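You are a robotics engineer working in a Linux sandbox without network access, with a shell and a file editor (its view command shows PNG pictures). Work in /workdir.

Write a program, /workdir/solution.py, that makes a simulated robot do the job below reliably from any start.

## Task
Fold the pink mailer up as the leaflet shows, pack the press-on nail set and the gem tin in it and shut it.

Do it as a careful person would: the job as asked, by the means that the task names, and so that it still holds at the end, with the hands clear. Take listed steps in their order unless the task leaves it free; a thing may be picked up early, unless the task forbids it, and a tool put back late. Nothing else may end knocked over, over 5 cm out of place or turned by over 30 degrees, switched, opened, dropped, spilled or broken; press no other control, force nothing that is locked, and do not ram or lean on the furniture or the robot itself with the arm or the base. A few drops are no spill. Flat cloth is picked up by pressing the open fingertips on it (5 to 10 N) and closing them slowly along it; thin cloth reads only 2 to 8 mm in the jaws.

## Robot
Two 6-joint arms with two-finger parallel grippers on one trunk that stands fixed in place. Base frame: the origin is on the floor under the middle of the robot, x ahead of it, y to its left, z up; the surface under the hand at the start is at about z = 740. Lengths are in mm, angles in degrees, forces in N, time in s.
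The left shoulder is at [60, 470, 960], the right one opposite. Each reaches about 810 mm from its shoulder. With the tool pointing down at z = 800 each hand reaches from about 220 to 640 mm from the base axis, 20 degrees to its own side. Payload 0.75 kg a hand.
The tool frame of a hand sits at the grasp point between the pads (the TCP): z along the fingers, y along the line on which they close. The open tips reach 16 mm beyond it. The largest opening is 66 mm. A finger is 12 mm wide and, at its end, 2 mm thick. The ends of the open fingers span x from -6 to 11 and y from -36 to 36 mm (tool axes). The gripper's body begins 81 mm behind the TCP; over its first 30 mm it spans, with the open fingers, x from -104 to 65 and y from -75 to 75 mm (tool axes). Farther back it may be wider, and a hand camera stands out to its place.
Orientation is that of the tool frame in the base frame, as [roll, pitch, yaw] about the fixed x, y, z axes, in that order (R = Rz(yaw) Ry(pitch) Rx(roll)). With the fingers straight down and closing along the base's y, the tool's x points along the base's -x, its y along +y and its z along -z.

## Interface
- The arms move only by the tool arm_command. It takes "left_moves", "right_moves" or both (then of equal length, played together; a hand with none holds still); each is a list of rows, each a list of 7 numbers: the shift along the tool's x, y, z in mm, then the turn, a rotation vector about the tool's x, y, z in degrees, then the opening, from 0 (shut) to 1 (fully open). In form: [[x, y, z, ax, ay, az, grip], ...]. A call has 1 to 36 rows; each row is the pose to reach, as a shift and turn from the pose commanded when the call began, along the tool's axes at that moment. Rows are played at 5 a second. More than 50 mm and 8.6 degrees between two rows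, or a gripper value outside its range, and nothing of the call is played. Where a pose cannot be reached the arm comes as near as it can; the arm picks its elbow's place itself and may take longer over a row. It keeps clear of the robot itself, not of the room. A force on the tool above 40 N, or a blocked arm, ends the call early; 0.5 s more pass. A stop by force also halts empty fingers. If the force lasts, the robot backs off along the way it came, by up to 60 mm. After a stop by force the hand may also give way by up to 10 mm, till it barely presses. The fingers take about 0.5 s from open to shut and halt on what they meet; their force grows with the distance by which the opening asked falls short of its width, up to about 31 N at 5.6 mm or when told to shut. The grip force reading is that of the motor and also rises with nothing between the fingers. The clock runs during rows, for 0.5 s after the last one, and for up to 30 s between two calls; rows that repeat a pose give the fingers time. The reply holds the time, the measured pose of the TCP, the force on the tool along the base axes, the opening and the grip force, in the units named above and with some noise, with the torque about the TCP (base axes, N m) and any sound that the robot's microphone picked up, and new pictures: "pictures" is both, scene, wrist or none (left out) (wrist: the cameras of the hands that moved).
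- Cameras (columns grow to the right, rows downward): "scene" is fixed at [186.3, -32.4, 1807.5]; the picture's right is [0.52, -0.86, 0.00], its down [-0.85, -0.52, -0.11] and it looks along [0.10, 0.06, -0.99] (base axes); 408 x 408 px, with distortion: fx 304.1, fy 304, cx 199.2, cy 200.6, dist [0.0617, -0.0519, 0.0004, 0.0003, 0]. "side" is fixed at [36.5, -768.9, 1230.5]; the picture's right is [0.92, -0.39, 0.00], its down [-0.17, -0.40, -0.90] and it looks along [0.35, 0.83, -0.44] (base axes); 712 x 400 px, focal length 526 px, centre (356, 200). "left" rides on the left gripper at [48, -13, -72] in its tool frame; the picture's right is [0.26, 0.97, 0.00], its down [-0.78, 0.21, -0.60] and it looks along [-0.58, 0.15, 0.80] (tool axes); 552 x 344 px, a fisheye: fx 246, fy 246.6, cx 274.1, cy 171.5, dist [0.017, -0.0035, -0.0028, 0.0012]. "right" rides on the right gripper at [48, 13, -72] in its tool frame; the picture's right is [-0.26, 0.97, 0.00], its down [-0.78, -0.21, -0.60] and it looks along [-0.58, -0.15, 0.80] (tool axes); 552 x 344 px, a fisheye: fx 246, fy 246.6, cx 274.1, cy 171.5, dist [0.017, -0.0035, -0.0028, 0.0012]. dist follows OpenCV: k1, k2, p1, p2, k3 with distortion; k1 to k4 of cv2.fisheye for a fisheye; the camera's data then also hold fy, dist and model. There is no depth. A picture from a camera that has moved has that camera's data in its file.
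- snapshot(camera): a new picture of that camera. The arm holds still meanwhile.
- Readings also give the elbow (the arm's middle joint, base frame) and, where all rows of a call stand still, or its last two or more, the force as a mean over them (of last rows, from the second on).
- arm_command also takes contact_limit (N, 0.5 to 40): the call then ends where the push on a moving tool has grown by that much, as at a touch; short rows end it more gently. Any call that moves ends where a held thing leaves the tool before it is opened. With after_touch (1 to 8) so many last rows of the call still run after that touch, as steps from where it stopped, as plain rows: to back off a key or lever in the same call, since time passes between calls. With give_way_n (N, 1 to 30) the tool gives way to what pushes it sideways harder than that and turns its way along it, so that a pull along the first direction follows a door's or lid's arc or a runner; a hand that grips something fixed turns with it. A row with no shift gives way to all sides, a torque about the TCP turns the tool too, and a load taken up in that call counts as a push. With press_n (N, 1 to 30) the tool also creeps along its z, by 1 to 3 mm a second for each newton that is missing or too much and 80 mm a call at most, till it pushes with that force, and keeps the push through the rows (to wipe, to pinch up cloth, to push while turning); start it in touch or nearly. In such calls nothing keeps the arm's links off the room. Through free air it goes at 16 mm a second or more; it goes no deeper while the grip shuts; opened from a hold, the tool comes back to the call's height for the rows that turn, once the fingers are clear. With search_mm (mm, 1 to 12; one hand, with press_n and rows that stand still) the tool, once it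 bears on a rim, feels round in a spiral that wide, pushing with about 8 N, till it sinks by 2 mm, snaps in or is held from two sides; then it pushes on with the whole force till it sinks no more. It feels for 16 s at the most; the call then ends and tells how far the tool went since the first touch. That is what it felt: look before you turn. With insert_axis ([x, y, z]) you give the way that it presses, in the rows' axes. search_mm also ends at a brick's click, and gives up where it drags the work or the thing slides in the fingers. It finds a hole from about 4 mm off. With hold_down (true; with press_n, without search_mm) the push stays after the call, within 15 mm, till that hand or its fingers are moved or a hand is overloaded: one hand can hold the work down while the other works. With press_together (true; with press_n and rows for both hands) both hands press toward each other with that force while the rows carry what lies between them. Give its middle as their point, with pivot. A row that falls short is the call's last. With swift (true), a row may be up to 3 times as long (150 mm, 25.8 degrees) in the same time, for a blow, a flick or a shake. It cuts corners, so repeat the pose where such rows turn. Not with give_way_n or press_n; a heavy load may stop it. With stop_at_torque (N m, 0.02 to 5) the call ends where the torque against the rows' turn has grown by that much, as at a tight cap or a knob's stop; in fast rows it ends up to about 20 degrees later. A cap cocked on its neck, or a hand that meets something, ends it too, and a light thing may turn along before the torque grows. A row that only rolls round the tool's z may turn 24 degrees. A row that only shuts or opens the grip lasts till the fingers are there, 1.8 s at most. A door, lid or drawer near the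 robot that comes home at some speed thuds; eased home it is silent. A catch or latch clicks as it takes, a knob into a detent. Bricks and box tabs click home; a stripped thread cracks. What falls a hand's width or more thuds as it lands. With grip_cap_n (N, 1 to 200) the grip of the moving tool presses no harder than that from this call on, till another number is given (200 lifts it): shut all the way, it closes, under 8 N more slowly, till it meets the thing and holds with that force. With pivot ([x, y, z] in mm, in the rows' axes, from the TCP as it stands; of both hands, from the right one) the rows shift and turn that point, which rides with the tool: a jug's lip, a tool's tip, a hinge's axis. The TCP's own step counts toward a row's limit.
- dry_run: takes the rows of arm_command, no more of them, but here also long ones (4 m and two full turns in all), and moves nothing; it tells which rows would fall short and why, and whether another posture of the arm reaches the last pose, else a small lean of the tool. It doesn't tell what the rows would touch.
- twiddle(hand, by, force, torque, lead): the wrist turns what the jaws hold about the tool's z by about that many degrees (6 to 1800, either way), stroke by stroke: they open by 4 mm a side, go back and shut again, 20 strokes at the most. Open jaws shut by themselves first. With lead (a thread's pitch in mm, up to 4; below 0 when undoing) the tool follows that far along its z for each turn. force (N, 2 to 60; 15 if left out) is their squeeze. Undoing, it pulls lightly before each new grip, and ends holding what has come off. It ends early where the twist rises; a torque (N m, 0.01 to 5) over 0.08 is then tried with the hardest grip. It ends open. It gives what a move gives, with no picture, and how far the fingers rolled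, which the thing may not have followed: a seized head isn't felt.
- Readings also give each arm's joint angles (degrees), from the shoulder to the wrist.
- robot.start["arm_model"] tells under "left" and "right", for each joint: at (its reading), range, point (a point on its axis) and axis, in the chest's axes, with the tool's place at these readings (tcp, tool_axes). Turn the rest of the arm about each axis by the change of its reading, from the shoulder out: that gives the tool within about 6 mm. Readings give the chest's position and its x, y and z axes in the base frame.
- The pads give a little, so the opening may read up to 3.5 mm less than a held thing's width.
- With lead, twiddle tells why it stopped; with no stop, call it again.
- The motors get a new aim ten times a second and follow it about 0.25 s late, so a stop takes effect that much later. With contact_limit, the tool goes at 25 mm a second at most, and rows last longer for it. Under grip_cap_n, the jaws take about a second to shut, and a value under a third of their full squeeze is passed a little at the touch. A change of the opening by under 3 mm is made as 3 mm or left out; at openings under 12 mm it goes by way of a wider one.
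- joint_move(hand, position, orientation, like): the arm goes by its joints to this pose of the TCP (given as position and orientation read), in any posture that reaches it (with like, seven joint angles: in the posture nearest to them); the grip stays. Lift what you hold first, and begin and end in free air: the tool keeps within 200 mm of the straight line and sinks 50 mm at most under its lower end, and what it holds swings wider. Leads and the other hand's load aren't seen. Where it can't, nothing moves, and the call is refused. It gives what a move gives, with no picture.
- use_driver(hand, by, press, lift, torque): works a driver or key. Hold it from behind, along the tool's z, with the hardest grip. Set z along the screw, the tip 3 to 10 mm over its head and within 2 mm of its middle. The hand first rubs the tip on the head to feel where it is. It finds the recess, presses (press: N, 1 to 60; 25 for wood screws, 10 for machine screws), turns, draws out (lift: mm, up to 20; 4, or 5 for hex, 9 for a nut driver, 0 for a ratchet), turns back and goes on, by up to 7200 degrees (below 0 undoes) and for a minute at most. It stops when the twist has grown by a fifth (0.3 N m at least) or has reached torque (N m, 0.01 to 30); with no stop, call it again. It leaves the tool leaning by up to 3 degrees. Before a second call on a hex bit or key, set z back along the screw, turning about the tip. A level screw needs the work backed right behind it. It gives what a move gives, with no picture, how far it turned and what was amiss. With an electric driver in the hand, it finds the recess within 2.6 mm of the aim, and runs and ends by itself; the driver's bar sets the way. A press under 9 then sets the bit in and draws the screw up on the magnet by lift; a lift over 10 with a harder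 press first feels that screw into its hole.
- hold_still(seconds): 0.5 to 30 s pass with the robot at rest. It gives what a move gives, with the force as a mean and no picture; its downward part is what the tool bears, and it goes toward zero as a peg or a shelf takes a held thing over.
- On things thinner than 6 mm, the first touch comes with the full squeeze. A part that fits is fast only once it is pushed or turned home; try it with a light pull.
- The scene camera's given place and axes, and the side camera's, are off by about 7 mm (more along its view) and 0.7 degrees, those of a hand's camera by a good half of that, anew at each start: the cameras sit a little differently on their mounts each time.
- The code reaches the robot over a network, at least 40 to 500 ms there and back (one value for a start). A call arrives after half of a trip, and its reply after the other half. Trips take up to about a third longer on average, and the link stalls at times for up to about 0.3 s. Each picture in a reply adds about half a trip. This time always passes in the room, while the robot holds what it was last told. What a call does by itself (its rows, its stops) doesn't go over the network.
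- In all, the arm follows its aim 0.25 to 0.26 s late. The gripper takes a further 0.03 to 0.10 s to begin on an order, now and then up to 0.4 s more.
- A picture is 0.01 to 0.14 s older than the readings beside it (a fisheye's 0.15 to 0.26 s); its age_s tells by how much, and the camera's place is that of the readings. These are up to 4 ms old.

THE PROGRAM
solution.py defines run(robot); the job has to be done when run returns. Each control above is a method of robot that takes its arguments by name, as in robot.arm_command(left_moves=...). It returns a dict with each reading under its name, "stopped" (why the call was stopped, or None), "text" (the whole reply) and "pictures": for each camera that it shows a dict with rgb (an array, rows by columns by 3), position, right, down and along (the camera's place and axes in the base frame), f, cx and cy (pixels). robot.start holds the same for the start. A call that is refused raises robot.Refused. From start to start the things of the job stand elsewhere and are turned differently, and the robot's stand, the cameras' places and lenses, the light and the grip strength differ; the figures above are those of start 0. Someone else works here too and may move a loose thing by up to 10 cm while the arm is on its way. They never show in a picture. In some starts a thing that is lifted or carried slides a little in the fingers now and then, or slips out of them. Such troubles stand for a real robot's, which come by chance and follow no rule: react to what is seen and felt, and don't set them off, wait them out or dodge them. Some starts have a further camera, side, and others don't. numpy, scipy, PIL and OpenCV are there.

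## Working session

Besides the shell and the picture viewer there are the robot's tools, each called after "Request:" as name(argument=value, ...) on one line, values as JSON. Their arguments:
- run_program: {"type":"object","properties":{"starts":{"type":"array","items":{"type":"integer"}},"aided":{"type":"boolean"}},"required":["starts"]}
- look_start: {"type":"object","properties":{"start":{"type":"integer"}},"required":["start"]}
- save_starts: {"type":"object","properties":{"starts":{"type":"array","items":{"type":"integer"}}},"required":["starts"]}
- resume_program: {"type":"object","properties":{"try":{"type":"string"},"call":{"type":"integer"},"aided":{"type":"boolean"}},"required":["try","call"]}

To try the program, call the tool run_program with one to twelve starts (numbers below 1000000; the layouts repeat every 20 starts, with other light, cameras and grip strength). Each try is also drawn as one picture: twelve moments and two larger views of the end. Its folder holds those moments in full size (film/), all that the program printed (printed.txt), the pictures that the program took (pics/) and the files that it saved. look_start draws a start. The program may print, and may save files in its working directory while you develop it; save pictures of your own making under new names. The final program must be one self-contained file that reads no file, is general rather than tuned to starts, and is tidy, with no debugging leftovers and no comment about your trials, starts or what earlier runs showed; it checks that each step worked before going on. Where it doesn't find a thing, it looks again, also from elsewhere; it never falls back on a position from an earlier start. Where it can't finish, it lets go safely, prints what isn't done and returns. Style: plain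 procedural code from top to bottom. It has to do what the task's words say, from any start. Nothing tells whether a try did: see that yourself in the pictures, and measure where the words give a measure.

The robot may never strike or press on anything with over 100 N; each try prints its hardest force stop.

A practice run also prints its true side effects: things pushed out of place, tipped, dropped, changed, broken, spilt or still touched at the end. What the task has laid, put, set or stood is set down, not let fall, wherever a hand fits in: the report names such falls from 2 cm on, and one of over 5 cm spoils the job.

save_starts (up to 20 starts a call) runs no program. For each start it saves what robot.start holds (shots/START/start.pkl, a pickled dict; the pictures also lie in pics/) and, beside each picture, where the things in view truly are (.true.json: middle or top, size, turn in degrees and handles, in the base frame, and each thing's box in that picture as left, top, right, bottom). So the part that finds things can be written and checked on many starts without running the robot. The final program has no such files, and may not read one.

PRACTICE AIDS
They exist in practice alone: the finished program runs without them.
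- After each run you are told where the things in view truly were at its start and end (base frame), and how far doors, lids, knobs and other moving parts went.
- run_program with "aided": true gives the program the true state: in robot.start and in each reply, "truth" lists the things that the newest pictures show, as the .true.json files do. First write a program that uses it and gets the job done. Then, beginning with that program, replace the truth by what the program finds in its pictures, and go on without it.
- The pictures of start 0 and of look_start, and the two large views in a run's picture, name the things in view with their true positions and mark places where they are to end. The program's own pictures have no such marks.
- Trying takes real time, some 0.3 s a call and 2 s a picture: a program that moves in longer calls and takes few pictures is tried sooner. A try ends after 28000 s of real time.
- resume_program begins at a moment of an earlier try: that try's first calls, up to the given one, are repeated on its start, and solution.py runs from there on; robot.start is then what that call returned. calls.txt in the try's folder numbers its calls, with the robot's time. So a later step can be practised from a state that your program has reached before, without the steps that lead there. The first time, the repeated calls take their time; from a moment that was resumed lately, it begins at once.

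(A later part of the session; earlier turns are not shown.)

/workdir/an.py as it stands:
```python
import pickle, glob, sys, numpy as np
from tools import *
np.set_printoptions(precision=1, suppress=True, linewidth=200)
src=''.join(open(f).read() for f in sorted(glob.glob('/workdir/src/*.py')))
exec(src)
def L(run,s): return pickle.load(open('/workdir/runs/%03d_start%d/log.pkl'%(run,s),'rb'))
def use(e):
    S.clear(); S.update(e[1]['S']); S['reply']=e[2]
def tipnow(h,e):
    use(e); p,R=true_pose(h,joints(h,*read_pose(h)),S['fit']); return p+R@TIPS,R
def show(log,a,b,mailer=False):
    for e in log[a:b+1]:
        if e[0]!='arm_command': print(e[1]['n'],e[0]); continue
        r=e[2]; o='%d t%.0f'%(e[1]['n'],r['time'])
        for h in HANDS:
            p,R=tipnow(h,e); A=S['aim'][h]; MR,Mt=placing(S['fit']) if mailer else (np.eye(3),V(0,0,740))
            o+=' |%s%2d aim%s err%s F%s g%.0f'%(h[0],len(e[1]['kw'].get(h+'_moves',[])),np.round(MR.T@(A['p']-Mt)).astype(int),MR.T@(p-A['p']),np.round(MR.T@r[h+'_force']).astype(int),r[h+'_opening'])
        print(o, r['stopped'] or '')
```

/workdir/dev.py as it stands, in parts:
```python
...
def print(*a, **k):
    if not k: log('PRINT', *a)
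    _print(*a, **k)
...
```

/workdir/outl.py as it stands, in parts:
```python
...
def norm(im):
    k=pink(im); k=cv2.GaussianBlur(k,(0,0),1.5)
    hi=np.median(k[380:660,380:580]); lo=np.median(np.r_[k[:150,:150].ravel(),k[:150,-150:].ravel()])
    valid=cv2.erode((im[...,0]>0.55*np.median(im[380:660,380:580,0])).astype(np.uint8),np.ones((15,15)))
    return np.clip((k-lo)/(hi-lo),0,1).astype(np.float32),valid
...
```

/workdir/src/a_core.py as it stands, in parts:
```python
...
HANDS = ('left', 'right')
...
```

Request:
run_program(starts=[37,211], aided=true)

```text
start 37: the program ran to its end; ended at 534 s after 202 calls; force stops 0; side effects: none; picture: runs/112_start37/film.png
truly, at the start (base frame, mm): pink mailer middle [406.0, 109.0, 741.0], turned -75.0 degrees; press-on nail set middle [319.0, -176.0, 748.0], turned 45.0 degrees; pink mailer inside top [410.0, 110.0, 743.0], turned -75.0 degrees; gem tin middle [337.0, 379.0, 748.0], turned -102.0 degrees; pink mailer left inner wall middle [360.0, 286.0, 741.0], turned to -0.0 degrees (shut 90.0, open 0.0); pink mailer left wall top middle [368.0, 255.0, 741.0], turned to -0.0 degrees (shut 90.0, open 0.0); pink mailer left outer wall middle [376.0, 223.0, 741.0], turned to -0.0 degrees (shut 90.0, open 0.0); pink mailer left front ear middle [302.0, 193.0, 741.0], turned to -0.0 degrees (shut 90.0, open 0.0); pink mailer left back ear middle [456.0, 233.0, 741.0], turned to 0.0 degrees (shut 90.0, open 0.0); pink mailer left lid wing middle [536.0, 245.0, 741.0], turned to 0.0 degrees (shut 90.0, open 0.0); pink mailer front wall middle [328.0, 89.0, 741.0], turned to 0.0 degrees (shut 90.0, open 0.0); pink mailer back wall middle [484.0, 130.0, 741.0], turned to -0.0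 degrees (shut 90.0, open 0.0); pink mailer right front ear middle [356.0, -15.0, 741.0], turned to -0.0 degrees (shut 90.0, open 0.0); pink mailer lid middle [561.0, 150.0, 741.0], turned to -0.0 degrees (shut 90.0, open 0.0); pink mailer right outer wall middle [436.0, -5.0, 741.0], turned to -0.0 degrees (shut 90.0, open 0.0); pink mailer right wall top middle [444.0, -37.0, 741.0], turned to -0.0 degrees (shut 90.0, open 0.0)
truly, at the end (base frame, mm): pink mailer middle [390.0, -1.0, 741.0], turned -91.0 degrees; press-on nail set middle [316.0, -347.0, 748.0], turned 45.0 degrees; pink mailer inside top [394.0, -1.0, 743.0], turned -91.0 degrees; gem tin middle [337.0, 379.0, 748.0], turned -102.0 degrees; pink mailer left lid wing middle [436.0, 97.0, 850.0], turned to -1.2 degrees (shut 90.0, open 0.0); pink mailer right lid wing middle [434.0, -100.0, 850.0], turned to -0.0 degrees (shut 90.0, open 0.0); pink mailer left inner wall middle [392.0, 182.0, 741.0], turned to 0.1 degrees (shut 90.0, open 0.0); pink mailer right inner wall middle [388.0, -184.0, 742.0], turned to 0.0 degrees (shut 90.0, open 0.0); pink mailer left wall top middle [392.0, 150.0, 742.0], turned to -0.1 degrees (shut 90.0, open 0.0); pink mailer right wall top middle [388.0, -152.0, 742.0], turned to -0.0 degrees (shut 90.0, open 0.0); pink mailer left outer wall middle [392.0, 117.0, 742.0], turned to 0.0 degrees (shut 90.0, open 0.0); pink mailer left back ear middle [454.0, 102.0, 770.0], turned to -34.6 degrees (shut 90.0, open 0.0); pink mailer right outer wall middle [389.0, -119.0, 742.0], turned to 0.0 degrees (shut 90.0, open 0.0); pink mailer left front ear middle [320.0, 102.0, 767.0], turned to -42.1 degrees (shut 90.0, open 0.0); pink mailer right back ear middle [452.0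, -105.0, 770.0], turned to -34.6 degrees (shut 90.0, open 0.0); pink mailer right front ear middle [318.0, -102.0, 767.0], turned to -41.9 degrees (shut 90.0, open 0.0)
truly, parts that move: pink mailer left inner wall turns from 90 (shut) to 0 (open) degrees: -0 at the start, -0 to 0.1 on the way, 0.1 at the end; pink mailer left wall top turns from 90 (shut) to 0 (open) degrees: -0 at the start, -0.1 to 0.7 on the way, -0.1 at the end; pink mailer left outer wall turns from 90 (shut) to 0 (open) degrees: -0 at the start, -0.1 to 3.1 on the way, 0 at the end; pink mailer left front ear turns from 90 (shut) to 0 (open) degrees: -0 at the start, -74.7 to 0.1 on the way, -42.1 at the end; pink mailer left back ear turns from 90 (shut) to 0 (open) degrees: 0 at the start, -65.1 to 0 on the way, -34.6 at the end; pink mailer left lid wing turns from 90 (shut) to 0 (open) degrees: 0 at the start, -1.2 to 0 on the way, -1.2 at the end; pink mailer front wall turns from 90 (shut) to 0 (open) degrees: 0 at the start, 0 to 161.7 on the way, 80.6 at the end; pink mailer back wall turns from 90 (shut) to 0 (open) degrees: -0 at the start, -0 to 158.4 on the way, 95.6 at the end

start 211: the program ran to its end; ended at 584 s after 204 calls; force stops 0; side effects: none; picture: runs/112_start211/film.png
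truly, at the start (base frame, mm): pink mailer middle [355.0, -55.0, 741.0], turned -56.0 degrees; press-on nail set middle [300.0, -265.0, 748.0], turned 140.0 degrees; pink mailer inside top [358.0, -52.0, 743.0], turned -56.0 degrees; gem tin middle [278.0, 295.0, 748.0], turned -71.0 degrees; pink mailer left back ear middle [361.0, 79.0, 741.0], turned to 0.0 degrees (shut 90.0, open 0.0); pink mailer left wall top middle [270.0, 70.0, 741.0], turned to -0.0 degrees (shut 90.0, open 0.0); pink mailer left inner wall middle [253.0, 97.0, 741.0], turned to -0.0 degrees (shut 90.0, open 0.0); pink mailer left outer wall middle [289.0, 43.0, 741.0], turned to -0.0 degrees (shut 90.0, open 0.0); pink mailer right front ear middle [349.0, -188.0, 741.0], turned to -0.0 degrees (shut 90.0, open 0.0); pink mailer left lid wing middle [433.0, 117.0, 741.0], turned to 0.0 degrees (shut 90.0, open 0.0); pink mailer front wall middle [288.0, -100.0, 741.0], turned to 0.0 degrees (shut 90.0, open 0.0); pink mailer right outer wall middle [421.0, -152.0, 741.0], turned to -0.0 degrees (shut 90.0, open 0.0); pink mailer right wall top middle [440.0, -180.0, 741.0], turned to -0.0 degrees (shut 90.0, open 0.0); pink mailer back wall middle [422.0, -9.0, 741.0], turned to -0.0 degrees (shut 90.0, open 0.0); pink mailer left front ear middle [229.0, -10.0, 741.0], turned to -0.0 degrees (shut 90.0, open 0.0); pink mailer right inner wall middle [458.0, -206.0, 741.0], turned to -0.0 degrees (shut 90.0, open 0.0)
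truly, at the end (base frame, mm): pink mailer middle [398.0, -2.0, 741.0], turned -91.0 degrees; press-on nail set middle [313.0, -354.0, 748.0], turned 139.0 degrees; pink mailer inside top [402.0, -2.0, 743.0], turned -91.0 degrees; gem tin middle [278.0, 295.0, 748.0], turned -71.0 degrees; pink mailer right lid wing middle [440.0, -101.0, 850.0], turned to -0.0 degrees (shut 90.0, open 0.0); pink mailer left lid wing middle [443.0, 96.0, 850.0], turned to -0.5 degrees (shut 90.0, open 0.0); pink mailer left inner wall middle [401.0, 181.0, 742.0], turned to 0.1 degrees (shut 90.0, open 0.0); pink mailer right inner wall middle [396.0, -184.0, 741.0], turned to 0.0 degrees (shut 90.0, open 0.0); pink mailer left wall top middle [401.0, 149.0, 742.0], turned to -0.1 degrees (shut 90.0, open 0.0); pink mailer right wall top middle [396.0, -152.0, 742.0], turned to -0.0 degrees (shut 90.0, open 0.0); pink mailer left outer wall middle [400.0, 116.0, 742.0], turned to 0.0 degrees (shut 90.0, open 0.0); pink mailer right outer wall middle [397.0, -120.0, 742.0], turned to 0.0 degrees (shut 90.0, open 0.0); pink mailer left front ear middle [330.0, 102.0, 767.0], turned to -36.8 degrees (shut 90.0, open 0.0); pink mailer right back ear middle [460.0, -105.0, 771.0], turned to -37.6 degrees (shut 90.0, open 0.0); pink mailer right front ear middle [327.0, -104.0, 767.0], turned to -36.3 degrees (shut 90.0, open 0.0); pink mailer left back ear middle [463.0, 100.0, 771.0], turned to -37.6 degrees (shut 90.0, open 0.0)
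truly, parts that move: pink mailer left back ear turns from 90 (shut) to 0 (open) degrees: 0 at the start, -68.3 to 0 on the way, -37.6 at the end; pink mailer left wall top turns from 90 (shut) to 0 (open) degrees: -0 at the start, -0.1 to 0.6 on the way, -0.1 at the end; pink mailer left inner wall turns from 90 (shut) to 0 (open) degrees: -0 at the start, -0 to 0.1 on the way, 0.1 at the end; pink mailer left outer wall turns from 90 (shut) to 0 (open) degrees: -0 at the start, -0.1 to 3.2 on the way, 0 at the end; pink mailer right front ear turns from 90 (shut) to 0 (open) degrees: -0 at the start, -68.1 to -0 on the way, -36.3 at the end; pink mailer left lid wing turns from 90 (shut) to 0 (open) degrees: 0 at the start, -0.5 to 0 on the way, -0.5 at the end; pink mailer front wall turns from 90 (shut) to 0 (open) degrees: 0 at the start, 0 to 159.6 on the way, 79.5 at the end; pink mailer right outer wall turns from 90 (shut) to 0 (open) degrees: -0 at the start, -0.1 to 3 on the way, 0 at the end
```

```bash
cd /workdir && for s in 37 211; do grep -c False runs/112_start$s/log.txt; sed -n '/raise_front/,/## drag/p' runs/112_start$s/log.txt | cut -c1-130; done; python - <<'E'
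from an import *
for s in (37,211):
    l=L(112,s); print(s,'max force',max((round(float(np.linalg.norm(e[2][h+'_force']))),e[1]['n'],h) for e in l for h in HANDS if h+'_force' in e[2]))
E
./mk; rm -rf src_bak_112; cp -r src src_bak_112
```

```text
0
130 ## raise_front left t=335
135 see sl (390 -13 -7)e(3.0 2.0 0.6) d0.01
143 see sl (391 -13 -8)e(3.7 2.1 0.5) f=66/66 d0.00
149 see sl (391 -13 -8)e(3.9 2.4 0.4) d0.00
162 see sl (399 -12 -11)e(2.7 2.0 0.3) f=97/97 b=16/16 lfe=-41/-42 rfe=-40/-42 d0.00
163 ## raise_back right t=430
168 see sr (400 -13 -11)e(3.9 2.0 0.5) d0.00
175 see sr (401 -11 -9)e(3.5 2.8 -0.2) b=39/40 l=7/5 t=0/3 d0.00
182 see sr (401 -12 -9)e(3.0 2.7 -0.1) t=0/3 d0.00
194 see sr (401 -13 -9)e(3.3 2.0 0.7) f=81/81 b=94/96 l=4/1 lbe=-30/-35 rbe=-32/-35 d0.01
195 ## drag (6, 10, 2) t=518
0
133 ## raise_front left t=371
138 see sl (392 -11 -6)e(-2.3 1.6 0.2) d0.01
146 see sl (392 -11 -6)e(-2.0 0.9 0.1) f=68/68 d0.00
152 see sl (392 -11 -6)e(-2.5 0.9 0.1) d0.00
164 see sl (400 -11 -9)e(-2.8 0.2 0.1) f=94/95 b=17/17 lfe=-37/-37 rfe=-34/-37 d0.00
165 ## raise_back right t=472
170 see sr (402 -10 -9)e(-2.3 0.8 0.2) d0.01
177 see sr (402 -10 -8)e(-2.6 1.5 0.2) b=41/42 l=2/2 d0.00
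184 see sr (402 -10 -8)e(-2.8 1.0 0.3) d0.00
196 see sr (402 -10 -8)e(-3.1 1.6 -0.0) f=80/80 b=96/97 lbe=-30/-38 rbe=-36/-38 d0.01
197 ## drag (6, 10, 2) t=567
37 max force (33, 157, 'left')
211 max force (32, 159, 'left')
```

Request:
run_program(starts=[200,201,202,203,204,205,206,207,208,212,215,219], aided=true)

```text
start 200: the program ran to its end; ended at 1303 s after 505 calls; force stops 0; side effects: none; picture: runs/113_start200/film.png
truly, at the start (base frame, mm): pink mailer middle [415.0, 143.0, 741.0], turned -91.0 degrees; press-on nail set middle [307.0, -295.0, 748.0], turned -49.0 degrees; pink mailer inside top [419.0, 143.0, 743.0], turned -91.0 degrees; gem tin middle [323.0, 345.0, 748.0], turned -101.0 degrees; pink mailer left outer wall middle [416.0, 261.0, 741.0], turned to -0.0 degrees (shut 90.0, open 0.0); pink mailer left wall top middle [417.0, 294.0, 741.0], turned to -0.0 degrees (shut 90.0, open 0.0); pink mailer left inner wall middle [417.0, 326.0, 741.0], turned to -0.0 degrees (shut 90.0, open 0.0); pink mailer left front ear middle [337.0, 251.0, 741.0], turned to -0.0 degrees (shut 90.0, open 0.0); pink mailer left back ear middle [496.0, 249.0, 741.0], turned to 0.0 degrees (shut 90.0, open 0.0); pink mailer right front ear middle [333.0, 37.0, 741.0], turned to -0.0 degrees (shut 90.0, open 0.0); pink mailer front wall middle [334.0, 144.0, 741.0], turned to 0.0 degrees (shut 90.0, open 0.0); pink mailer right inner wall middle [412.0, -40.0, 741.0], turned to -0.0 degrees (shut 90.0, open 0.0); pink mailer right wall top middle [412.0, -8.0, 741.0], turned to -0.0 degrees (shut 90.0, open 0.0); pink mailer back wall middle [496.0, 142.0, 741.0], turned to -0.0 degrees (shut 90.0, open 0.0); pink mailer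 right outer wall middle [413.0, 25.0, 741.0], turned to -0.0 degrees (shut 90.0, open 0.0); pink mailer left lid wing middle [577.0, 239.0, 741.0], turned to 0.0 degrees (shut 90.0, open 0.0)
truly, at the end (base frame, mm): pink mailer middle [401.0, -6.0, 741.0], turned -90.0 degrees; press-on nail set middle [407.0, -42.0, 751.0], turned 0.0 degrees; pink mailer inside top [405.0, -6.0, 743.0], turned -90.0 degrees; gem tin middle [402.0, 29.0, 751.0], turned -146.0 degrees; purple towel middle [618.0, 564.0, 763.0], its own corners [[540.0, 628.0, 743.0], [612.0, 511.0, 742.0], [729.0, 507.0, 743.0], [584.0, 646.0, 751.0]], 25% lying open; pink mailer right wall top middle [401.0, -91.0, 800.0], turned to 94.1 degrees (shut 90.0, open 0.0); pink mailer left wall top middle [402.0, 80.0, 800.0], turned to 93.9 degrees (shut 90.0, open 0.0); pink mailer right outer wall middle [401.0, -94.0, 771.0], turned to 89.6 degrees (shut 90.0, open 0.0); pink mailer right front ear middle [371.0, -90.0, 770.0], turned to 89.7 degrees (shut 90.0, open 0.0); pink mailer left outer wall middle [402.0, 83.0, 771.0], turned to 89.6 degrees (shut 90.0, open 0.0); pink mailer right back ear middle [429.0, -91.0, 769.0], turned to 89.7 degrees (shut 90.0, open 0.0); pink mailer right inner wall middle [401.0, -87.0, 771.0], turned to 85.2 degrees (shut 90.0, open 0.0); pink mailer right lid wing middle [402.0, -82.0, 777.0], turned to 90.8 degrees (shut 90.0, open 0.0); pink mailer left front ear middle [373.0, 80.0, 770.0], turned to 89.5 degrees (shut 90.0, open 0.0); pink mailer left back ear middle [430.0, 79.0, 769.0], turned to 89.5 degrees (shut 90.0, open 0.0); pink mailer left inner wall middle [402.0, 76.0, 771.0], turned to 85.4 degrees (shut 90.0, open 0.0)
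truly, parts that move: pink mailer left outer wall turns from 90 (shut) to 0 (open) degrees: -0 at the start, -0.1 to 90.7 on the way, 89.6 at the end; pink mailer left wall top turns from 90 (shut) to 0 (open) degrees: -0 at the start, -0 to 98.9 on the way, 93.9 at the end; pink mailer left inner wall turns from 90 (shut) to 0 (open) degrees: -0 at the start, -1.6 to 109.5 on the way, 85.4 at the end; pink mailer left front ear turns from 90 (shut) to 0 (open) degrees: -0 at the start, -70.8 to 172 on the way, 89.5 at the end; pink mailer left back ear turns from 90 (shut) to 0 (open) degrees: 0 at the start, -65.8 to 172 on the way, 89.5 at the end; pink mailer right front ear turns from 90 (shut) to 0 (open) degrees: -0 at the start, -70.8 to 170.3 on the way, 89.7 at the end; pink mailer front wall turns from 90 (shut) to 0 (open) degrees: 0 at the start, 0 to 160.4 on the way, 89.3 at the end; pink mailer right inner wall turns from 90 (shut) to 0 (open) degrees: -0 at the start, -0 to 109.2 on the way, 85.2 at the end
The mailer is folded, packed and shut.

start 201: the program ran to its end; ended at 1574 s after 537 calls; force stops 0; side effects: none; picture: runs/113_start201/film.png
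truly, at the start (base frame, mm): pink mailer middle [404.0, 8.0, 741.0], turned -59.0 degrees; press-on nail set middle [358.0, -247.0, 748.0], turned -73.0 degrees; pink mailer inside top [407.0, 11.0, 743.0], turned -59.0 degrees; gem tin middle [382.0, 370.0, 748.0], turned -69.0 degrees; pink mailer left inner wall middle [310.0, 166.0, 741.0], turned to -0.0 degrees (shut 90.0, open 0.0); pink mailer left wall top middle [327.0, 138.0, 741.0], turned to -0.0 degrees (shut 90.0, open 0.0); pink mailer left back ear middle [417.0, 141.0, 741.0], turned to 0.0 degrees (shut 90.0, open 0.0); pink mailer left outer wall middle [343.0, 110.0, 741.0], turned to -0.0 degrees (shut 90.0, open 0.0); pink mailer right front ear middle [390.0, -125.0, 741.0], turned to -0.0 degrees (shut 90.0, open 0.0); pink mailer front wall middle [334.0, -33.0, 741.0], turned to 0.0 degrees (shut 90.0, open 0.0); pink mailer left lid wing middle [492.0, 175.0, 741.0], turned to 0.0 degrees (shut 90.0, open 0.0); pink mailer right outer wall middle [464.0, -93.0, 741.0], turned to -0.0 degrees (shut 90.0, open 0.0); pink mailer left front ear middle [280.0, 60.0, 741.0], turned to -0.0 degrees (shut 90.0, open 0.0); pink mailer right wall top middle [481.0, -121.0, 741.0], turned to -0.0 degrees (shut 90.0, open 0.0); pink mailer back wall middle [473.0, 50.0, 741.0], turned to -0.0 degrees (shut 90.0, open 0.0); pink mailer right inner wall middle [497.0, -149.0, 741.0], turned to -0.0 degrees (shut 90.0, open 0.0)
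truly, at the end (base frame, mm): pink mailer middle [385.0, -4.0, 741.0], turned -89.0 degrees; press-on nail set middle [390.0, -38.0, 751.0], turned 2.0 degrees; pink mailer inside top [389.0, -4.0, 743.0], turned -89.0 degrees; gem tin middle [384.0, 36.0, 752.0], turned -114.0 degrees; pink mailer right wall top middle [385.0, -89.0, 800.0], turned to 94.1 degrees (shut 90.0, open 0.0); pink mailer left wall top middle [384.0, 81.0, 800.0], turned to 94.1 degrees (shut 90.0, open 0.0); pink mailer right outer wall middle [386.0, -92.0, 771.0], turned to 89.6 degrees (shut 90.0, open 0.0); pink mailer left outer wall middle [384.0, 85.0, 771.0], turned to 89.6 degrees (shut 90.0, open 0.0); pink mailer left back ear middle [412.0, 82.0, 769.0], turned to 89.6 degrees (shut 90.0, open 0.0); pink mailer right back ear middle [414.0, -88.0, 769.0], turned to 89.9 degrees (shut 90.0, open 0.0); pink mailer right front ear middle [356.0, -89.0, 770.0], turned to 90.0 degrees (shut 90.0, open 0.0); pink mailer right inner wall middle [385.0, -85.0, 771.0], turned to 85.2 degrees (shut 90.0, open 0.0); pink mailer left inner wall middle [384.0, 78.0, 771.0], turned to 85.2 degrees (shut 90.0, open 0.0); pink mailer left front ear middle [355.0, 81.0, 770.0], turned to 89.6 degrees (shut 90.0, open 0.0); pink mailer left lid wing middle [385.0, 73.0, 777.0], turned to 90.5 degrees (shut 90.0, open 0.0); pink mailer right lid wing middle [387.0, -80.0, 777.0], turned to 92.5 degrees (shut 90.0, open 0.0)
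truly, parts that move: pink mailer left inner wall turns from 90 (shut) to 0 (open) degrees: -0 at the start, -1.6 to 109.6 on the way, 85.2 at the end; pink mailer left wall top turns from 90 (shut) to 0 (open) degrees: -0 at the start, -0.1 to 98.5 on the way, 94.1 at the end; pink mailer left back ear turns from 90 (shut) to 0 (open) degrees: 0 at the start, -64.4 to 172 on the way, 89.6 at the end; pink mailer left outer wall turns from 90 (shut) to 0 (open) degrees: -0 at the start, -3.2 to 90.7 on the way, 89.6 at the end; pink mailer right front ear turns from 90 (shut) to 0 (open) degrees: -0 at the start, -73.3 to 172 on the way, 90 at the end; pink mailer front wall turns from 90 (shut) to 0 (open) degrees: 0 at the start, 0 to 161.2 on the way, 89.3 at the end; pink mailer left lid wing turns from 90 (shut) to 0 (open) degrees: 0 at the start, 0 to 153.7 on the way, 90.5 at the end; pink mailer right outer wall turns from 90 (shut) to 0 (open) degrees: -0 at the start, -0.1 to 90.7 on the way, 89.6 at the end
The mailer is folded, packed and shut.

start 202: the program ran to its end; ended at 1469 s after 517 calls; force stops 0; side effects: none; picture: runs/113_start202/film.png
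truly, at the start (base frame, mm): pink mailer middle [307.0, -19.0, 741.0], turned -78.0 degrees; press-on nail set middle [297.0, -291.0, 748.0], turned 38.0 degrees; pink mailer inside top [311.0, -18.0, 743.0], turned -78.0 degrees; gem tin middle [262.0, 343.0, 748.0], turned -75.0 degrees; pink mailer left back ear middle [363.0, 102.0, 741.0], turned to 0.0 degrees (shut 90.0, open 0.0); pink mailer left outer wall middle [283.0, 97.0, 741.0], turned to -0.0 degrees (shut 90.0, open 0.0); pink mailer left wall top middle [276.0, 129.0, 741.0], turned to -0.0 degrees (shut 90.0, open 0.0); pink mailer left inner wall middle [270.0, 160.0, 741.0], turned to -0.0 degrees (shut 90.0, open 0.0); pink mailer left lid wing middle [444.0, 110.0, 741.0], turned to 0.0 degrees (shut 90.0, open 0.0); pink mailer back wall middle [386.0, -2.0, 741.0], turned to -0.0 degrees (shut 90.0, open 0.0); pink mailer left front ear middle [207.0, 70.0, 741.0], turned to -0.0 degrees (shut 90.0, open 0.0); pink mailer lid middle [464.0, 13.0, 741.0], turned to -0.0 degrees (shut 90.0, open 0.0); pink mailer right front ear middle [250.0, -140.0, 741.0], turned to -0.0 degrees (shut 90.0, open 0.0); pink mailer front wall middle [228.0, -35.0, 741.0], turned to 0.0 degrees (shut 90.0, open 0.0); pink mailer right outer wall middle [331.0, -134.0, 741.0], turned to -0.0 degrees (shut 90.0, open 0.0); pink mailer right wall top middle [337.0, -167.0, 741.0], turned to -0.0 degrees (shut 90.0, open 0.0)
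truly, at the end (base frame, mm): pink mailer middle [394.0, 4.0, 741.0], turned -83.0 degrees; press-on nail set middle [404.0, -31.0, 751.0], turned -173.0 degrees; pink mailer inside top [398.0, 4.0, 743.0], turned -83.0 degrees; gem tin middle [387.0, 38.0, 751.0], turned -143.0 degrees; purple towel middle [568.0, 564.0, 763.0], its own corners [[490.0, 628.0, 743.0], [562.0, 511.0, 742.0], [679.0, 507.0, 743.0], [534.0, 646.0, 751.0]], 25% lying open; pink mailer left wall top middle [384.0, 88.0, 800.0], turned to 94.2 degrees (shut 90.0, open 0.0); pink mailer left outer wall middle [383.0, 92.0, 771.0], turned to 89.6 degrees (shut 90.0, open 0.0); pink mailer left back ear middle [412.0, 92.0, 769.0], turned to 90.0 degrees (shut 90.0, open 0.0); pink mailer right wall top middle [405.0, -81.0, 800.0], turned to 94.1 degrees (shut 90.0, open 0.0); pink mailer left inner wall middle [384.0, 85.0, 771.0], turned to 85.1 degrees (shut 90.0, open 0.0); pink mailer left lid wing middle [386.0, 80.0, 777.0], turned to 91.5 degrees (shut 90.0, open 0.0); pink mailer left front ear middle [355.0, 84.0, 770.0], turned to 90.0 degrees (shut 90.0, open 0.0); pink mailer right outer wall middle [405.0, -84.0, 771.0], turned to 89.6 degrees (shut 90.0, open 0.0); pink mailer right front ear middle [376.0, -84.0, 770.0], turned to 89.9 degrees (shut 90.0, open 0.0); pink mailer right inner wall middle [404.0, -77.0, 771.0], turned to 85.2 degrees (shut 90.0, open 0.0); pink mailer right lid wing middle [405.0, -72.0, 777.0], turned to 91.3 degrees (shut 90.0, open 0.0)
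truly, parts that move: pink mailer left back ear turns from 90 (shut) to 0 (open) degrees: 0 at the start, -64 to 172 on the way, 90 at the end; pink mailer left outer wall turns from 90 (shut) to 0 (open) degrees: -0 at the start, -0.1 to 90.7 on the way, 89.6 at the end; pink mailer left wall top turns from 90 (shut) to 0 (open) degrees: -0 at the start, -0.1 to 98.8 on the way, 94.2 at the end; pink mailer left inner wall turns from 90 (shut) to 0 (open) degrees: -0 at the start, -1.6 to 110.2 on the way, 85.1 at the end; pink mailer left lid wing turns from 90 (shut) to 0 (open) degrees: 0 at the start, 0 to 155.3 on the way, 91.5 at the end; pink mailer back wall turns from 90 (shut) to 0 (open) degrees: -0 at the start, -0 to 158.1 on the way, 91.2 at the end; pink mailer left front ear turns from 90 (shut) to 0 (open) degrees: -0 at the start, -66.1 to 172 on the way, 90 at the end; pink mailer lid turns from 90 (shut) to 0 (open) degrees: -0 at the start, -11.3 to 91.5 on the way, 91.5 at the end
The mailer is folded, packed and shut.

start 203: the program ran to its end; ended at 1353 s after 495 calls; force stops 0; side effects: none; picture: runs/113_start203/film.png
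truly, at the start (base frame, mm): pink mailer middle [353.0, 129.0, 741.0], turned -61.0 degrees; press-on nail set middle [294.0, -263.0, 748.0], turned -168.0 degrees; pink mailer inside top [356.0, 131.0, 743.0], turned -61.0 degrees; gem tin middle [323.0, 365.0, 748.0], turned -113.0 degrees; pink mailer left back ear middle [371.0, 261.0, 741.0], turned to 0.0 degrees (shut 90.0, open 0.0); pink mailer left inner wall middle [265.0, 289.0, 741.0], turned to -0.0 degrees (shut 90.0, open 0.0); pink mailer right front ear middle [334.0, -4.0, 741.0], turned to -0.0 degrees (shut 90.0, open 0.0); pink mailer left wall top middle [280.0, 261.0, 741.0], turned to -0.0 degrees (shut 90.0, open 0.0); pink mailer left outer wall middle [296.0, 232.0, 741.0], turned to -0.0 degrees (shut 90.0, open 0.0); pink mailer left lid wing middle [447.0, 292.0, 741.0], turned to 0.0 degrees (shut 90.0, open 0.0); pink mailer front wall middle [282.0, 90.0, 741.0], turned to 0.0 degrees (shut 90.0, open 0.0); pink mailer right outer wall middle [409.0, 25.0, 741.0], turned to -0.0 degrees (shut 90.0, open 0.0); pink mailer right wall top middle [425.0, -3.0, 741.0], turned to -0.0 degrees (shut 90.0, open 0.0); pink mailer right inner wall middle [440.0, -32.0, 741.0], turned to -0.0 degrees (shut 90.0, open 0.0); pink mailer left front ear middle [231.0, 185.0, 741.0], turned to -0.0 degrees (shut 90.0, open 0.0); pink mailer back wall middle [424.0, 168.0, 741.0], turned to -0.0 degrees (shut 90.0, open 0.0)
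truly, at the end (base frame, mm): pink mailer middle [401.0, -3.0, 741.0], turned -87.0 degrees; press-on nail set middle [408.0, -35.0, 751.0], turned 2.0 degrees; pink mailer inside top [405.0, -3.0, 743.0], turned -87.0 degrees; gem tin middle [401.0, 34.0, 752.0], turned -155.0 degrees; purple towel middle [618.0, 564.0, 763.0], its own corners [[540.0, 628.0, 743.0], [612.0, 511.0, 742.0], [729.0, 507.0, 743.0], [584.0, 646.0, 751.0]], 25% lying open; pink mailer right wall top middle [405.0, -88.0, 800.0], turned to 94.2 degrees (shut 90.0, open 0.0); pink mailer left wall top middle [397.0, 82.0, 800.0], turned to 93.9 degrees (shut 90.0, open 0.0); pink mailer right outer wall middle [406.0, -91.0, 771.0], turned to 89.6 degrees (shut 90.0, open 0.0); pink mailer right front ear middle [376.0, -89.0, 770.0], turned to 90.0 degrees (shut 90.0, open 0.0); pink mailer right inner wall middle [405.0, -84.0, 771.0], turned to 85.1 degrees (shut 90.0, open 0.0); pink mailer right back ear middle [434.0, -86.0, 769.0], turned to 90.0 degrees (shut 90.0, open 0.0); pink mailer left outer wall middle [397.0, 85.0, 771.0], turned to 89.6 degrees (shut 90.0, open 0.0); pink mailer right lid wing middle [406.0, -80.0, 777.0], turned to 90.7 degrees (shut 90.0, open 0.0); pink mailer left back ear middle [425.0, 83.0, 769.0], turned to 89.7 degrees (shut 90.0, open 0.0); pink mailer left inner wall middle [397.0, 78.0, 771.0], turned to 85.4 degrees (shut 90.0, open 0.0); pink mailer left front ear middle [368.0, 80.0, 770.0], turned to 89.7 degrees (shut 90.0, open 0.0)
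truly, parts that move: pink mailer left back ear turns from 90 (shut) to 0 (open) degrees: 0 at the start, -67.6 to 172 on the way, 89.7 at the end; pink mailer left inner wall turns from 90 (shut) to 0 (open) degrees: -0 at the start, -1.6 to 110.8 on the way, 85.4 at the end; pink mailer right front ear turns from 90 (shut) to 0 (open) degrees: -0 at the start, -72.4 to 171.5 on the way, 90 at the end; pink mailer left wall top turns from 90 (shut) to 0 (open) degrees: -0 at the start, -0 to 98.1 on the way, 93.9 at the end; pink mailer left outer wall turns from 90 (shut) to 0 (open) degrees: -0 at the start, -0.1 to 90.7 on the way, 89.6 at the end; pink mailer left lid wing turns from 90 (shut) to 0 (open) degrees: 0 at the start, -0.4 to 152.8 on the way, 89.9 at the end; pink mailer front wall turns from 90 (shut) to 0 (open) degrees: 0 at the start, 0 to 160.9 on the way, 89.3 at the end; pink mailer right outer wall turns from 90 (shut) to 0 (open) degrees: -0 at the start, -0.1 to 90.7 on the way, 89.6 at the end
The mailer is folded, packed and shut.

start 204: the program ran to its end; ended at 1345 s after 522 calls; force stops 0; side effects: none; picture: runs/113_start204/film.png
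truly, at the start (base frame, mm): pink mailer middle [322.0, 29.0, 741.0], turned -104.0 degrees; press-on nail set middle [328.0, -284.0, 748.0], turned -117.0 degrees; pink mailer inside top [326.0, 28.0, 743.0], turned -104.0 degrees; gem tin middle [337.0, 297.0, 748.0], turned -73.0 degrees; pink mailer left inner wall middle [365.0, 207.0, 741.0], turned to -0.0 degrees (shut 90.0, open 0.0); pink mailer right back ear middle [374.0, -94.0, 741.0], turned to 0.0 degrees (shut 90.0, open 0.0); pink mailer right inner wall middle [279.0, -148.0, 741.0], turned to -0.0 degrees (shut 90.0, open 0.0); pink mailer left wall top middle [357.0, 176.0, 741.0], turned to -0.0 degrees (shut 90.0, open 0.0); pink mailer right lid wing middle [455.0, -104.0, 741.0], turned to 0.0 degrees (shut 90.0, open 0.0); pink mailer right wall top middle [287.0, -117.0, 741.0], turned to -0.0 degrees (shut 90.0, open 0.0); pink mailer right outer wall middle [294.0, -85.0, 741.0], turned to -0.0 degrees (shut 90.0, open 0.0); pink mailer left outer wall middle [350.0, 144.0, 741.0], turned to -0.0 degrees (shut 90.0, open 0.0); pink mailer left back ear middle [425.0, 115.0, 741.0], turned to 0.0 degrees (shut 90.0, open 0.0); pink mailer left lid wing middle [501.0, 87.0, 741.0], turned to 0.0 degrees (shut 90.0, open 0.0); pink mailer back wall middle [401.0, 10.0, 741.0], turned to -0.0 degrees (shut 90.0, open 0.0); pink mailer left front ear middle [270.0, 152.0, 741.0], turned to -0.0 degrees (shut 90.0, open 0.0)
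truly, at the end (base frame, mm): pink mailer middle [389.0, -3.0, 741.0], turned -88.0 degrees; press-on nail set middle [392.0, -40.0, 751.0], turned 4.0 degrees; pink mailer inside top [393.0, -3.0, 743.0], turned -88.0 degrees; gem tin middle [389.0, 33.0, 751.0], turned -84.0 degrees; purple towel middle [618.0, 514.0, 763.0], its own corners [[540.0, 578.0, 743.0], [612.0, 461.0, 742.0], [729.0, 457.0, 743.0], [583.0, 596.0, 751.0]], 25% lying open; pink mailer left wall top middle [387.0, 82.0, 800.0], turned to 94.0 degrees (shut 90.0, open 0.0); pink mailer right wall top middle [392.0, -88.0, 800.0], turned to 94.1 degrees (shut 90.0, open 0.0); pink mailer left outer wall middle [386.0, 86.0, 771.0], turned to 89.6 degrees (shut 90.0, open 0.0); pink mailer right outer wall middle [393.0, -91.0, 771.0], turned to 89.6 degrees (shut 90.0, open 0.0); pink mailer left back ear middle [415.0, 83.0, 769.0], turned to 89.7 degrees (shut 90.0, open 0.0); pink mailer left inner wall middle [387.0, 79.0, 771.0], turned to 85.3 degrees (shut 90.0, open 0.0); pink mailer right front ear middle [363.0, -89.0, 770.0], turned to 90.0 degrees (shut 90.0, open 0.0); pink mailer left front ear middle [357.0, 81.0, 770.0], turned to 89.7 degrees (shut 90.0, open 0.0); pink mailer left lid wing middle [388.0, 74.0, 777.0], turned to 91.3 degrees (shut 90.0, open 0.0); pink mailer right back ear middle [421.0, -87.0, 769.0], turned to 90.0 degrees (shut 90.0, open 0.0); pink mailer right inner wall middle [392.0, -84.0, 771.0], turned to 85.1 degrees (shut 90.0, open 0.0)
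truly, parts that move: pink mailer left inner wall turns from 90 (shut) to 0 (open) degrees: -0 at the start, -0.4 to 111 on the way, 85.3 at the end; pink mailer right back ear turns from 90 (shut) to 0 (open) degrees: 0 at the start, -65.8 to 172 on the way, 90 at the end; pink mailer right inner wall turns from 90 (shut) to 0 (open) degrees: -0 at the start, -0 to 109.1 on the way, 85.1 at the end; pink mailer left wall top turns from 90 (shut) to 0 (open) degrees: -0 at the start, -0.5 to 98.7 on the way, 94 at the end; pink mailer right lid wing turns from 90 (shut) to 0 (open) degrees: 0 at the start, -1.1 to 155.6 on the way, 91.5 at the end; pink mailer right wall top turns from 90 (shut) to 0 (open) degrees: -0 at the start, -0.1 to 98.8 on the way, 94.1 at the end; pink mailer right outer wall turns from 90 (shut) to 0 (open) degrees: -0 at the start, -0.1 to 90.6 on the way, 89.6 at the end; pink mailer left outer wall turns from 90 (shut) to 0 (open) degrees: -0 at the start, -0.1 to 90.7 on the way, 89.6 at the end
The mailer is folded, packed and shut.

start 205: the program ran to its end; ended at 1409 s after 498 calls; force stops 0; side effects: none; picture: runs/113_start205/film.png
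truly, at the start (base frame, mm): pink mailer middle [382.0, -37.0, 741.0], turned -143.0 degrees; press-on nail set middle [324.0, -354.0, 748.0], turned 29.0 degrees; pink mailer inside top [385.0, -40.0, 743.0], turned -143.0 degrees; gem tin middle [337.0, 281.0, 748.0], turned -107.0 degrees; pink mailer front wall middle [333.0, 27.0, 741.0], turned to 0.0 degrees (shut 90.0, open 0.0); pink mailer right lid wing middle [401.0, -225.0, 741.0], turned to 0.0 degrees (shut 90.0, open 0.0); pink mailer left front ear middle [420.0, 91.0, 741.0], turned to -0.0 degrees (shut 90.0, open 0.0); pink mailer right back ear middle [345.0, -165.0, 741.0], turned to 0.0 degrees (shut 90.0, open 0.0); pink mailer left outer wall middle [476.0, 34.0, 741.0], turned to -0.0 degrees (shut 90.0, open 0.0); pink mailer lid middle [479.0, -165.0, 741.0], turned to -0.0 degrees (shut 90.0, open 0.0); pink mailer right front ear middle [248.0, -38.0, 741.0], turned to -0.0 degrees (shut 90.0, open 0.0); pink mailer back wall middle [431.0, -102.0, 741.0], turned to -0.0 degrees (shut 90.0, open 0.0); pink mailer left wall top middle [502.0, 54.0, 741.0], turned to -0.0 degrees (shut 90.0, open 0.0); pink mailer tuck flap middle [525.0, -225.0, 741.0], turned to -0.0 degrees (shut 90.0, open 0.0); pink mailer right outer wall middle [288.0, -108.0, 741.0], turned to -0.0 degrees (shut 90.0, open 0.0); pink mailer right wall top middle [262.0, -128.0, 741.0], turned to -0.0 degrees (shut 90.0, open 0.0)
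truly, at the end (base frame, mm): pink mailer middle [403.0, 3.0, 741.0], turned -84.0 degrees; press-on nail set middle [413.0, -35.0, 751.0], turned -174.0 degrees; pink mailer inside top [407.0, 4.0, 743.0], turned -84.0 degrees; gem tin middle [401.0, 38.0, 752.0], turned -130.0 degrees; purple towel middle [618.0, 514.0, 763.0], its own corners [[540.0, 578.0, 743.0], [612.0, 461.0, 742.0], [729.0, 457.0, 743.0], [584.0, 596.0, 751.0]], 25% lying open; pink mailer left wall top middle [394.0, 88.0, 800.0], turned to 94.3 degrees (shut 90.0, open 0.0); pink mailer right wall top middle [412.0, -81.0, 800.0], turned to 94.2 degrees (shut 90.0, open 0.0); pink mailer left outer wall middle [394.0, 91.0, 771.0], turned to 89.6 degrees (shut 90.0, open 0.0); pink mailer left back ear middle [422.0, 91.0, 769.0], turned to 90.0 degrees (shut 90.0, open 0.0); pink mailer right outer wall middle [413.0, -85.0, 771.0], turned to 89.6 degrees (shut 90.0, open 0.0); pink mailer right front ear middle [383.0, -84.0, 770.0], turned to 90.0 degrees (shut 90.0, open 0.0); pink mailer left inner wall middle [394.0, 84.0, 771.0], turned to 85.0 degrees (shut 90.0, open 0.0); pink mailer left lid wing middle [396.0, 79.0, 777.0], turned to 91.6 degrees (shut 90.0, open 0.0); pink mailer left front ear middle [365.0, 85.0, 770.0], turned to 90.0 degrees (shut 90.0, open 0.0); pink mailer right inner wall middle [412.0, -78.0, 771.0], turned to 85.1 degrees (shut 90.0, open 0.0); pink mailer right lid wing middle [413.0, -73.0, 777.0], turned to 90.0 degrees (shut 90.0, open 0.0)
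truly, parts that move: pink mailer front wall turns from 90 (shut) to 0 (open) degrees: 0 at the start, 0 to 161 on the way, 89.3 at the end; pink mailer right lid wing turns from 90 (shut) to 0 (open) degrees: 0 at the start, -1 to 154.2 on the way, 90 at the end; pink mailer left front ear turns from 90 (shut) to 0 (open) degrees: -0 at the start, -72.6 to 172 on the way, 90 at the end; pink mailer right back ear turns from 90 (shut) to 0 (open) degrees: 0 at the start, -64.9 to 172 on the way, 90 at the end; pink mailer left outer wall turns from 90 (shut) to 0 (open) degrees: -0 at the start, -0.1 to 90.7 on the way, 89.6 at the end; pink mailer lid turns from 90 (shut) to 0 (open) degrees: -0 at the start, -12.3 to 91.5 on the way, 91.5 at the end; pink mailer right front ear turns from 90 (shut) to 0 (open) degrees: -0 at the start, -72.6 to 172 on the way, 90 at the end; pink mailer back wall turns from 90 (shut) to 0 (open) degrees: -0 at the start, -0 to 158.3 on the way, 91.2 at the end
The mailer is folded, packed and shut.

start 206: the program ran to its end; ended at 1479 s after 527 calls; force stops 0; side effects: none; picture: runs/113_start206/film.png
truly, at the start (base frame, mm): pink mailer middle [394.0, 128.0, 741.0], turned -45.0 degrees; press-on nail set middle [300.0, -284.0, 748.0], turned -5.0 degrees; pink mailer inside top [397.0, 131.0, 743.0], turned -45.0 degrees; gem tin middle [281.0, 371.0, 748.0], turned -124.0 degrees; pink mailer right front ear middle [415.0, -4.0, 741.0], turned to -0.0 degrees (shut 90.0, open 0.0); pink mailer left lid wing middle [436.0, 312.0, 741.0], turned to 0.0 degrees (shut 90.0, open 0.0); pink mailer front wall middle [337.0, 71.0, 741.0], turned to 0.0 degrees (shut 90.0, open 0.0); pink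 mailer tuck flap middle [560.0, 296.0, 741.0], turned to -0.0 degrees (shut 90.0, open 0.0); pink mailer lid middle [506.0, 243.0, 741.0], turned to -0.0 degrees (shut 90.0, open 0.0); pink mailer left back ear middle [373.0, 260.0, 741.0], turned to 0.0 degrees (shut 90.0, open 0.0); pink mailer right outer wall middle [478.0, 45.0, 741.0], turned to -0.0 degrees (shut 90.0, open 0.0); pink mailer right wall top middle [502.0, 22.0, 741.0], turned to -0.0 degrees (shut 90.0, open 0.0); pink mailer right inner wall middle [524.0, 0.0, 741.0], turned to -0.0 degrees (shut 90.0, open 0.0); pink mailer back wall middle [451.0, 186.0, 741.0], turned to -0.0 degrees (shut 90.0, open 0.0); pink mailer left front ear middle [262.0, 147.0, 741.0], turned to -0.0 degrees (shut 90.0, open 0.0); pink mailer left outer wall middle [310.0, 211.0, 741.0], turned to -0.0 degrees (shut 90.0, open 0.0)
truly, at the end (base frame, mm): pink mailer middle [395.0, 0.0, 741.0], turned -90.0 degrees; press-on nail set middle [400.0, -34.0, 751.0], turned -180.0 degrees; pink mailer inside top [399.0, 0.0, 743.0], turned -90.0 degrees; gem tin middle [396.0, 40.0, 752.0], turned 159.0 degrees; purple towel middle [618.0, 564.0, 763.0], its own corners [[540.0, 628.0, 743.0], [612.0, 511.0, 742.0], [729.0, 507.0, 743.0], [584.0, 646.0, 751.0]], 25% lying open; pink mailer right wall top middle [395.0, -85.0, 800.0], turned to 94.3 degrees (shut 90.0, open 0.0); pink mailer left wall top middle [394.0, 86.0, 800.0], turned to 94.2 degrees (shut 90.0, open 0.0); pink mailer right outer wall middle [395.0, -88.0, 771.0], turned to 89.6 degrees (shut 90.0, open 0.0); pink mailer left outer wall middle [394.0, 89.0, 771.0], turned to 89.6 degrees (shut 90.0, open 0.0); pink mailer right front ear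 middle [366.0, -85.0, 770.0], turned to 90.0 degrees (shut 90.0, open 0.0); pink mailer right back ear middle [423.0, -84.0, 769.0], turned to 90.0 degrees (shut 90.0, open 0.0); pink mailer right inner wall middle [395.0, -81.0, 771.0], turned to 85.0 degrees (shut 90.0, open 0.0); pink mailer left back ear middle [423.0, 85.0, 769.0], turned to 90.0 degrees (shut 90.0, open 0.0); pink mailer right lid wing middle [396.0, -76.0, 777.0], turned to 90.4 degrees (shut 90.0, open 0.0); pink mailer left front ear middle [365.0, 85.0, 770.0], turned to 90.0 degrees (shut 90.0, open 0.0); pink mailer left inner wall middle [394.0, 82.0, 771.0], turned to 85.1 degrees (shut 90.0, open 0.0)
truly, parts that move: pink mailer right front ear turns from 90 (shut) to 0 (open) degrees: -0 at the start, -68.4 to 165.2 on the way, 90 at the end; pink mailer left lid wing turns from 90 (shut) to 0 (open) degrees: 0 at the start, -4.2 to 151.9 on the way, 89.5 at the end; pink mailer front wall turns from 90 (shut) to 0 (open) degrees: 0 at the start, 0 to 159.7 on the way, 89.3 at the end; pink mailer tuck flap turns from 90 (shut) to 0 (open) degrees: -0 at the start, -0 to 113.3 on the way, 88.1 at the end; pink mailer lid turns from 90 (shut) to 0 (open) degrees: -0 at the start, -9.4 to 91.5 on the way, 91.5 at the end; pink mailer left back ear turns from 90 (shut) to 0 (open) degrees: 0 at the start, -60.3 to 172 on the way, 90 at the end; pink mailer right outer wall turns from 90 (shut) to 0 (open) degrees: -0 at the start, -0.1 to 90.6 on the way, 89.6 at the end; pink mailer right wall top turns from 90 (shut) to 0 (open) degrees: -0 at the start, -0.1 to 98.9 on the way, 94.3 at the end
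The mailer is folded, packed and shut.

start 207: the program ran to its end; ended at 1432 s after 533 calls; force stops 0; side effects: none; picture: runs/113_start207/film.png
truly, at the start (base frame, mm): pink mailer middle [437.0, 182.0, 741.0], turned -65.0 degrees; press-on nail set middle [338.0, -193.0, 748.0], turned -10.0 degrees; pink mailer inside top [440.0, 184.0, 743.0], turned -65.0 degrees; gem tin middle [360.0, 405.0, 748.0], turned -90.0 degrees; pink mailer left inner wall middle [358.0, 347.0, 741.0], turned to -0.0 degrees (shut 90.0, open 0.0); pink mailer left wall top middle [372.0, 318.0, 741.0], turned to -0.0 degrees (shut 90.0, open 0.0); pink mailer right front ear middle [411.0, 51.0, 741.0], turned to -0.0 degrees (shut 90.0, open 0.0); pink mailer left outer wall middle [386.0, 288.0, 741.0], turned to -0.0 degrees (shut 90.0, open 0.0); pink mailer left front ear middle [319.0, 245.0, 741.0], turned to -0.0 degrees (shut 90.0, open 0.0); pink mailer left back ear middle [462.0, 313.0, 741.0], turned to 0.0 degrees (shut 90.0, open 0.0); pink mailer front wall middle [364.0, 147.0, 741.0], turned to 0.0 degrees (shut 90.0, open 0.0); pink mailer right outer wall middle [488.0, 75.0, 741.0], turned to -0.0 degrees (shut 90.0, open 0.0); pink mailer right wall top middle [502.0, 46.0, 741.0], turned to -0.0 degrees (shut 90.0, open 0.0); pink mailer right inner wall middle [515.0, 17.0, 741.0], turned to -0.0 degrees (shut 90.0, open 0.0); pink mailer left lid wing middle [539.0, 340.0, 741.0], turned to 0.0 degrees (shut 90.0, open 0.0); pink mailer back wall middle [510.0, 217.0, 741.0], turned to -0.0 degrees (shut 90.0, open 0.0)
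truly, at the end (base frame, mm): pink mailer middle [398.0, 0.0, 741.0], turned -90.0 degrees; press-on nail set middle [401.0, -34.0, 751.0], turned -180.0 degrees; pink mailer inside top [402.0, 0.0, 743.0], turned -90.0 degrees; gem tin middle [401.0, 38.0, 752.0], turned -151.0 degrees; pink mailer left wall top middle [398.0, 85.0, 800.0], turned to 94.2 degrees (shut 90.0, open 0.0); pink mailer right wall top middle [397.0, -85.0, 800.0], turned to 94.1 degrees (shut 90.0, open 0.0); pink mailer left outer wall middle [398.0, 89.0, 771.0], turned to 89.6 degrees (shut 90.0, open 0.0); pink mailer right outer wall middle [397.0, -88.0, 771.0], turned to 89.6 degrees (shut 90.0, open 0.0); pink mailer left front ear middle [369.0, 85.0, 770.0], turned to 90.0 degrees (shut 90.0, open 0.0); pink mailer left back ear middle [426.0, 85.0, 769.0], turned to 90.0 degrees (shut 90.0, open 0.0); pink mailer left inner wall middle [398.0, 81.0, 771.0], turned to 85.1 degrees (shut 90.0, open 0.0); pink mailer left lid wing middle [399.0, 77.0, 777.0], turned to 89.0 degrees (shut 90.0, open 0.0); pink mailer right back ear middle [426.0, -85.0, 769.0], turned to 89.9 degrees (shut 90.0, open 0.0); pink mailer right front ear middle [368.0, -85.0, 770.0], turned to 89.9 degrees (shut 90.0, open 0.0); pink mailer right inner wall middle [397.0, -81.0, 771.0], turned to 85.2 degrees (shut 90.0, open 0.0); pink mailer right lid wing middle [398.0, -76.0, 777.0], turned to 91.8 degrees (shut 90.0, open 0.0)
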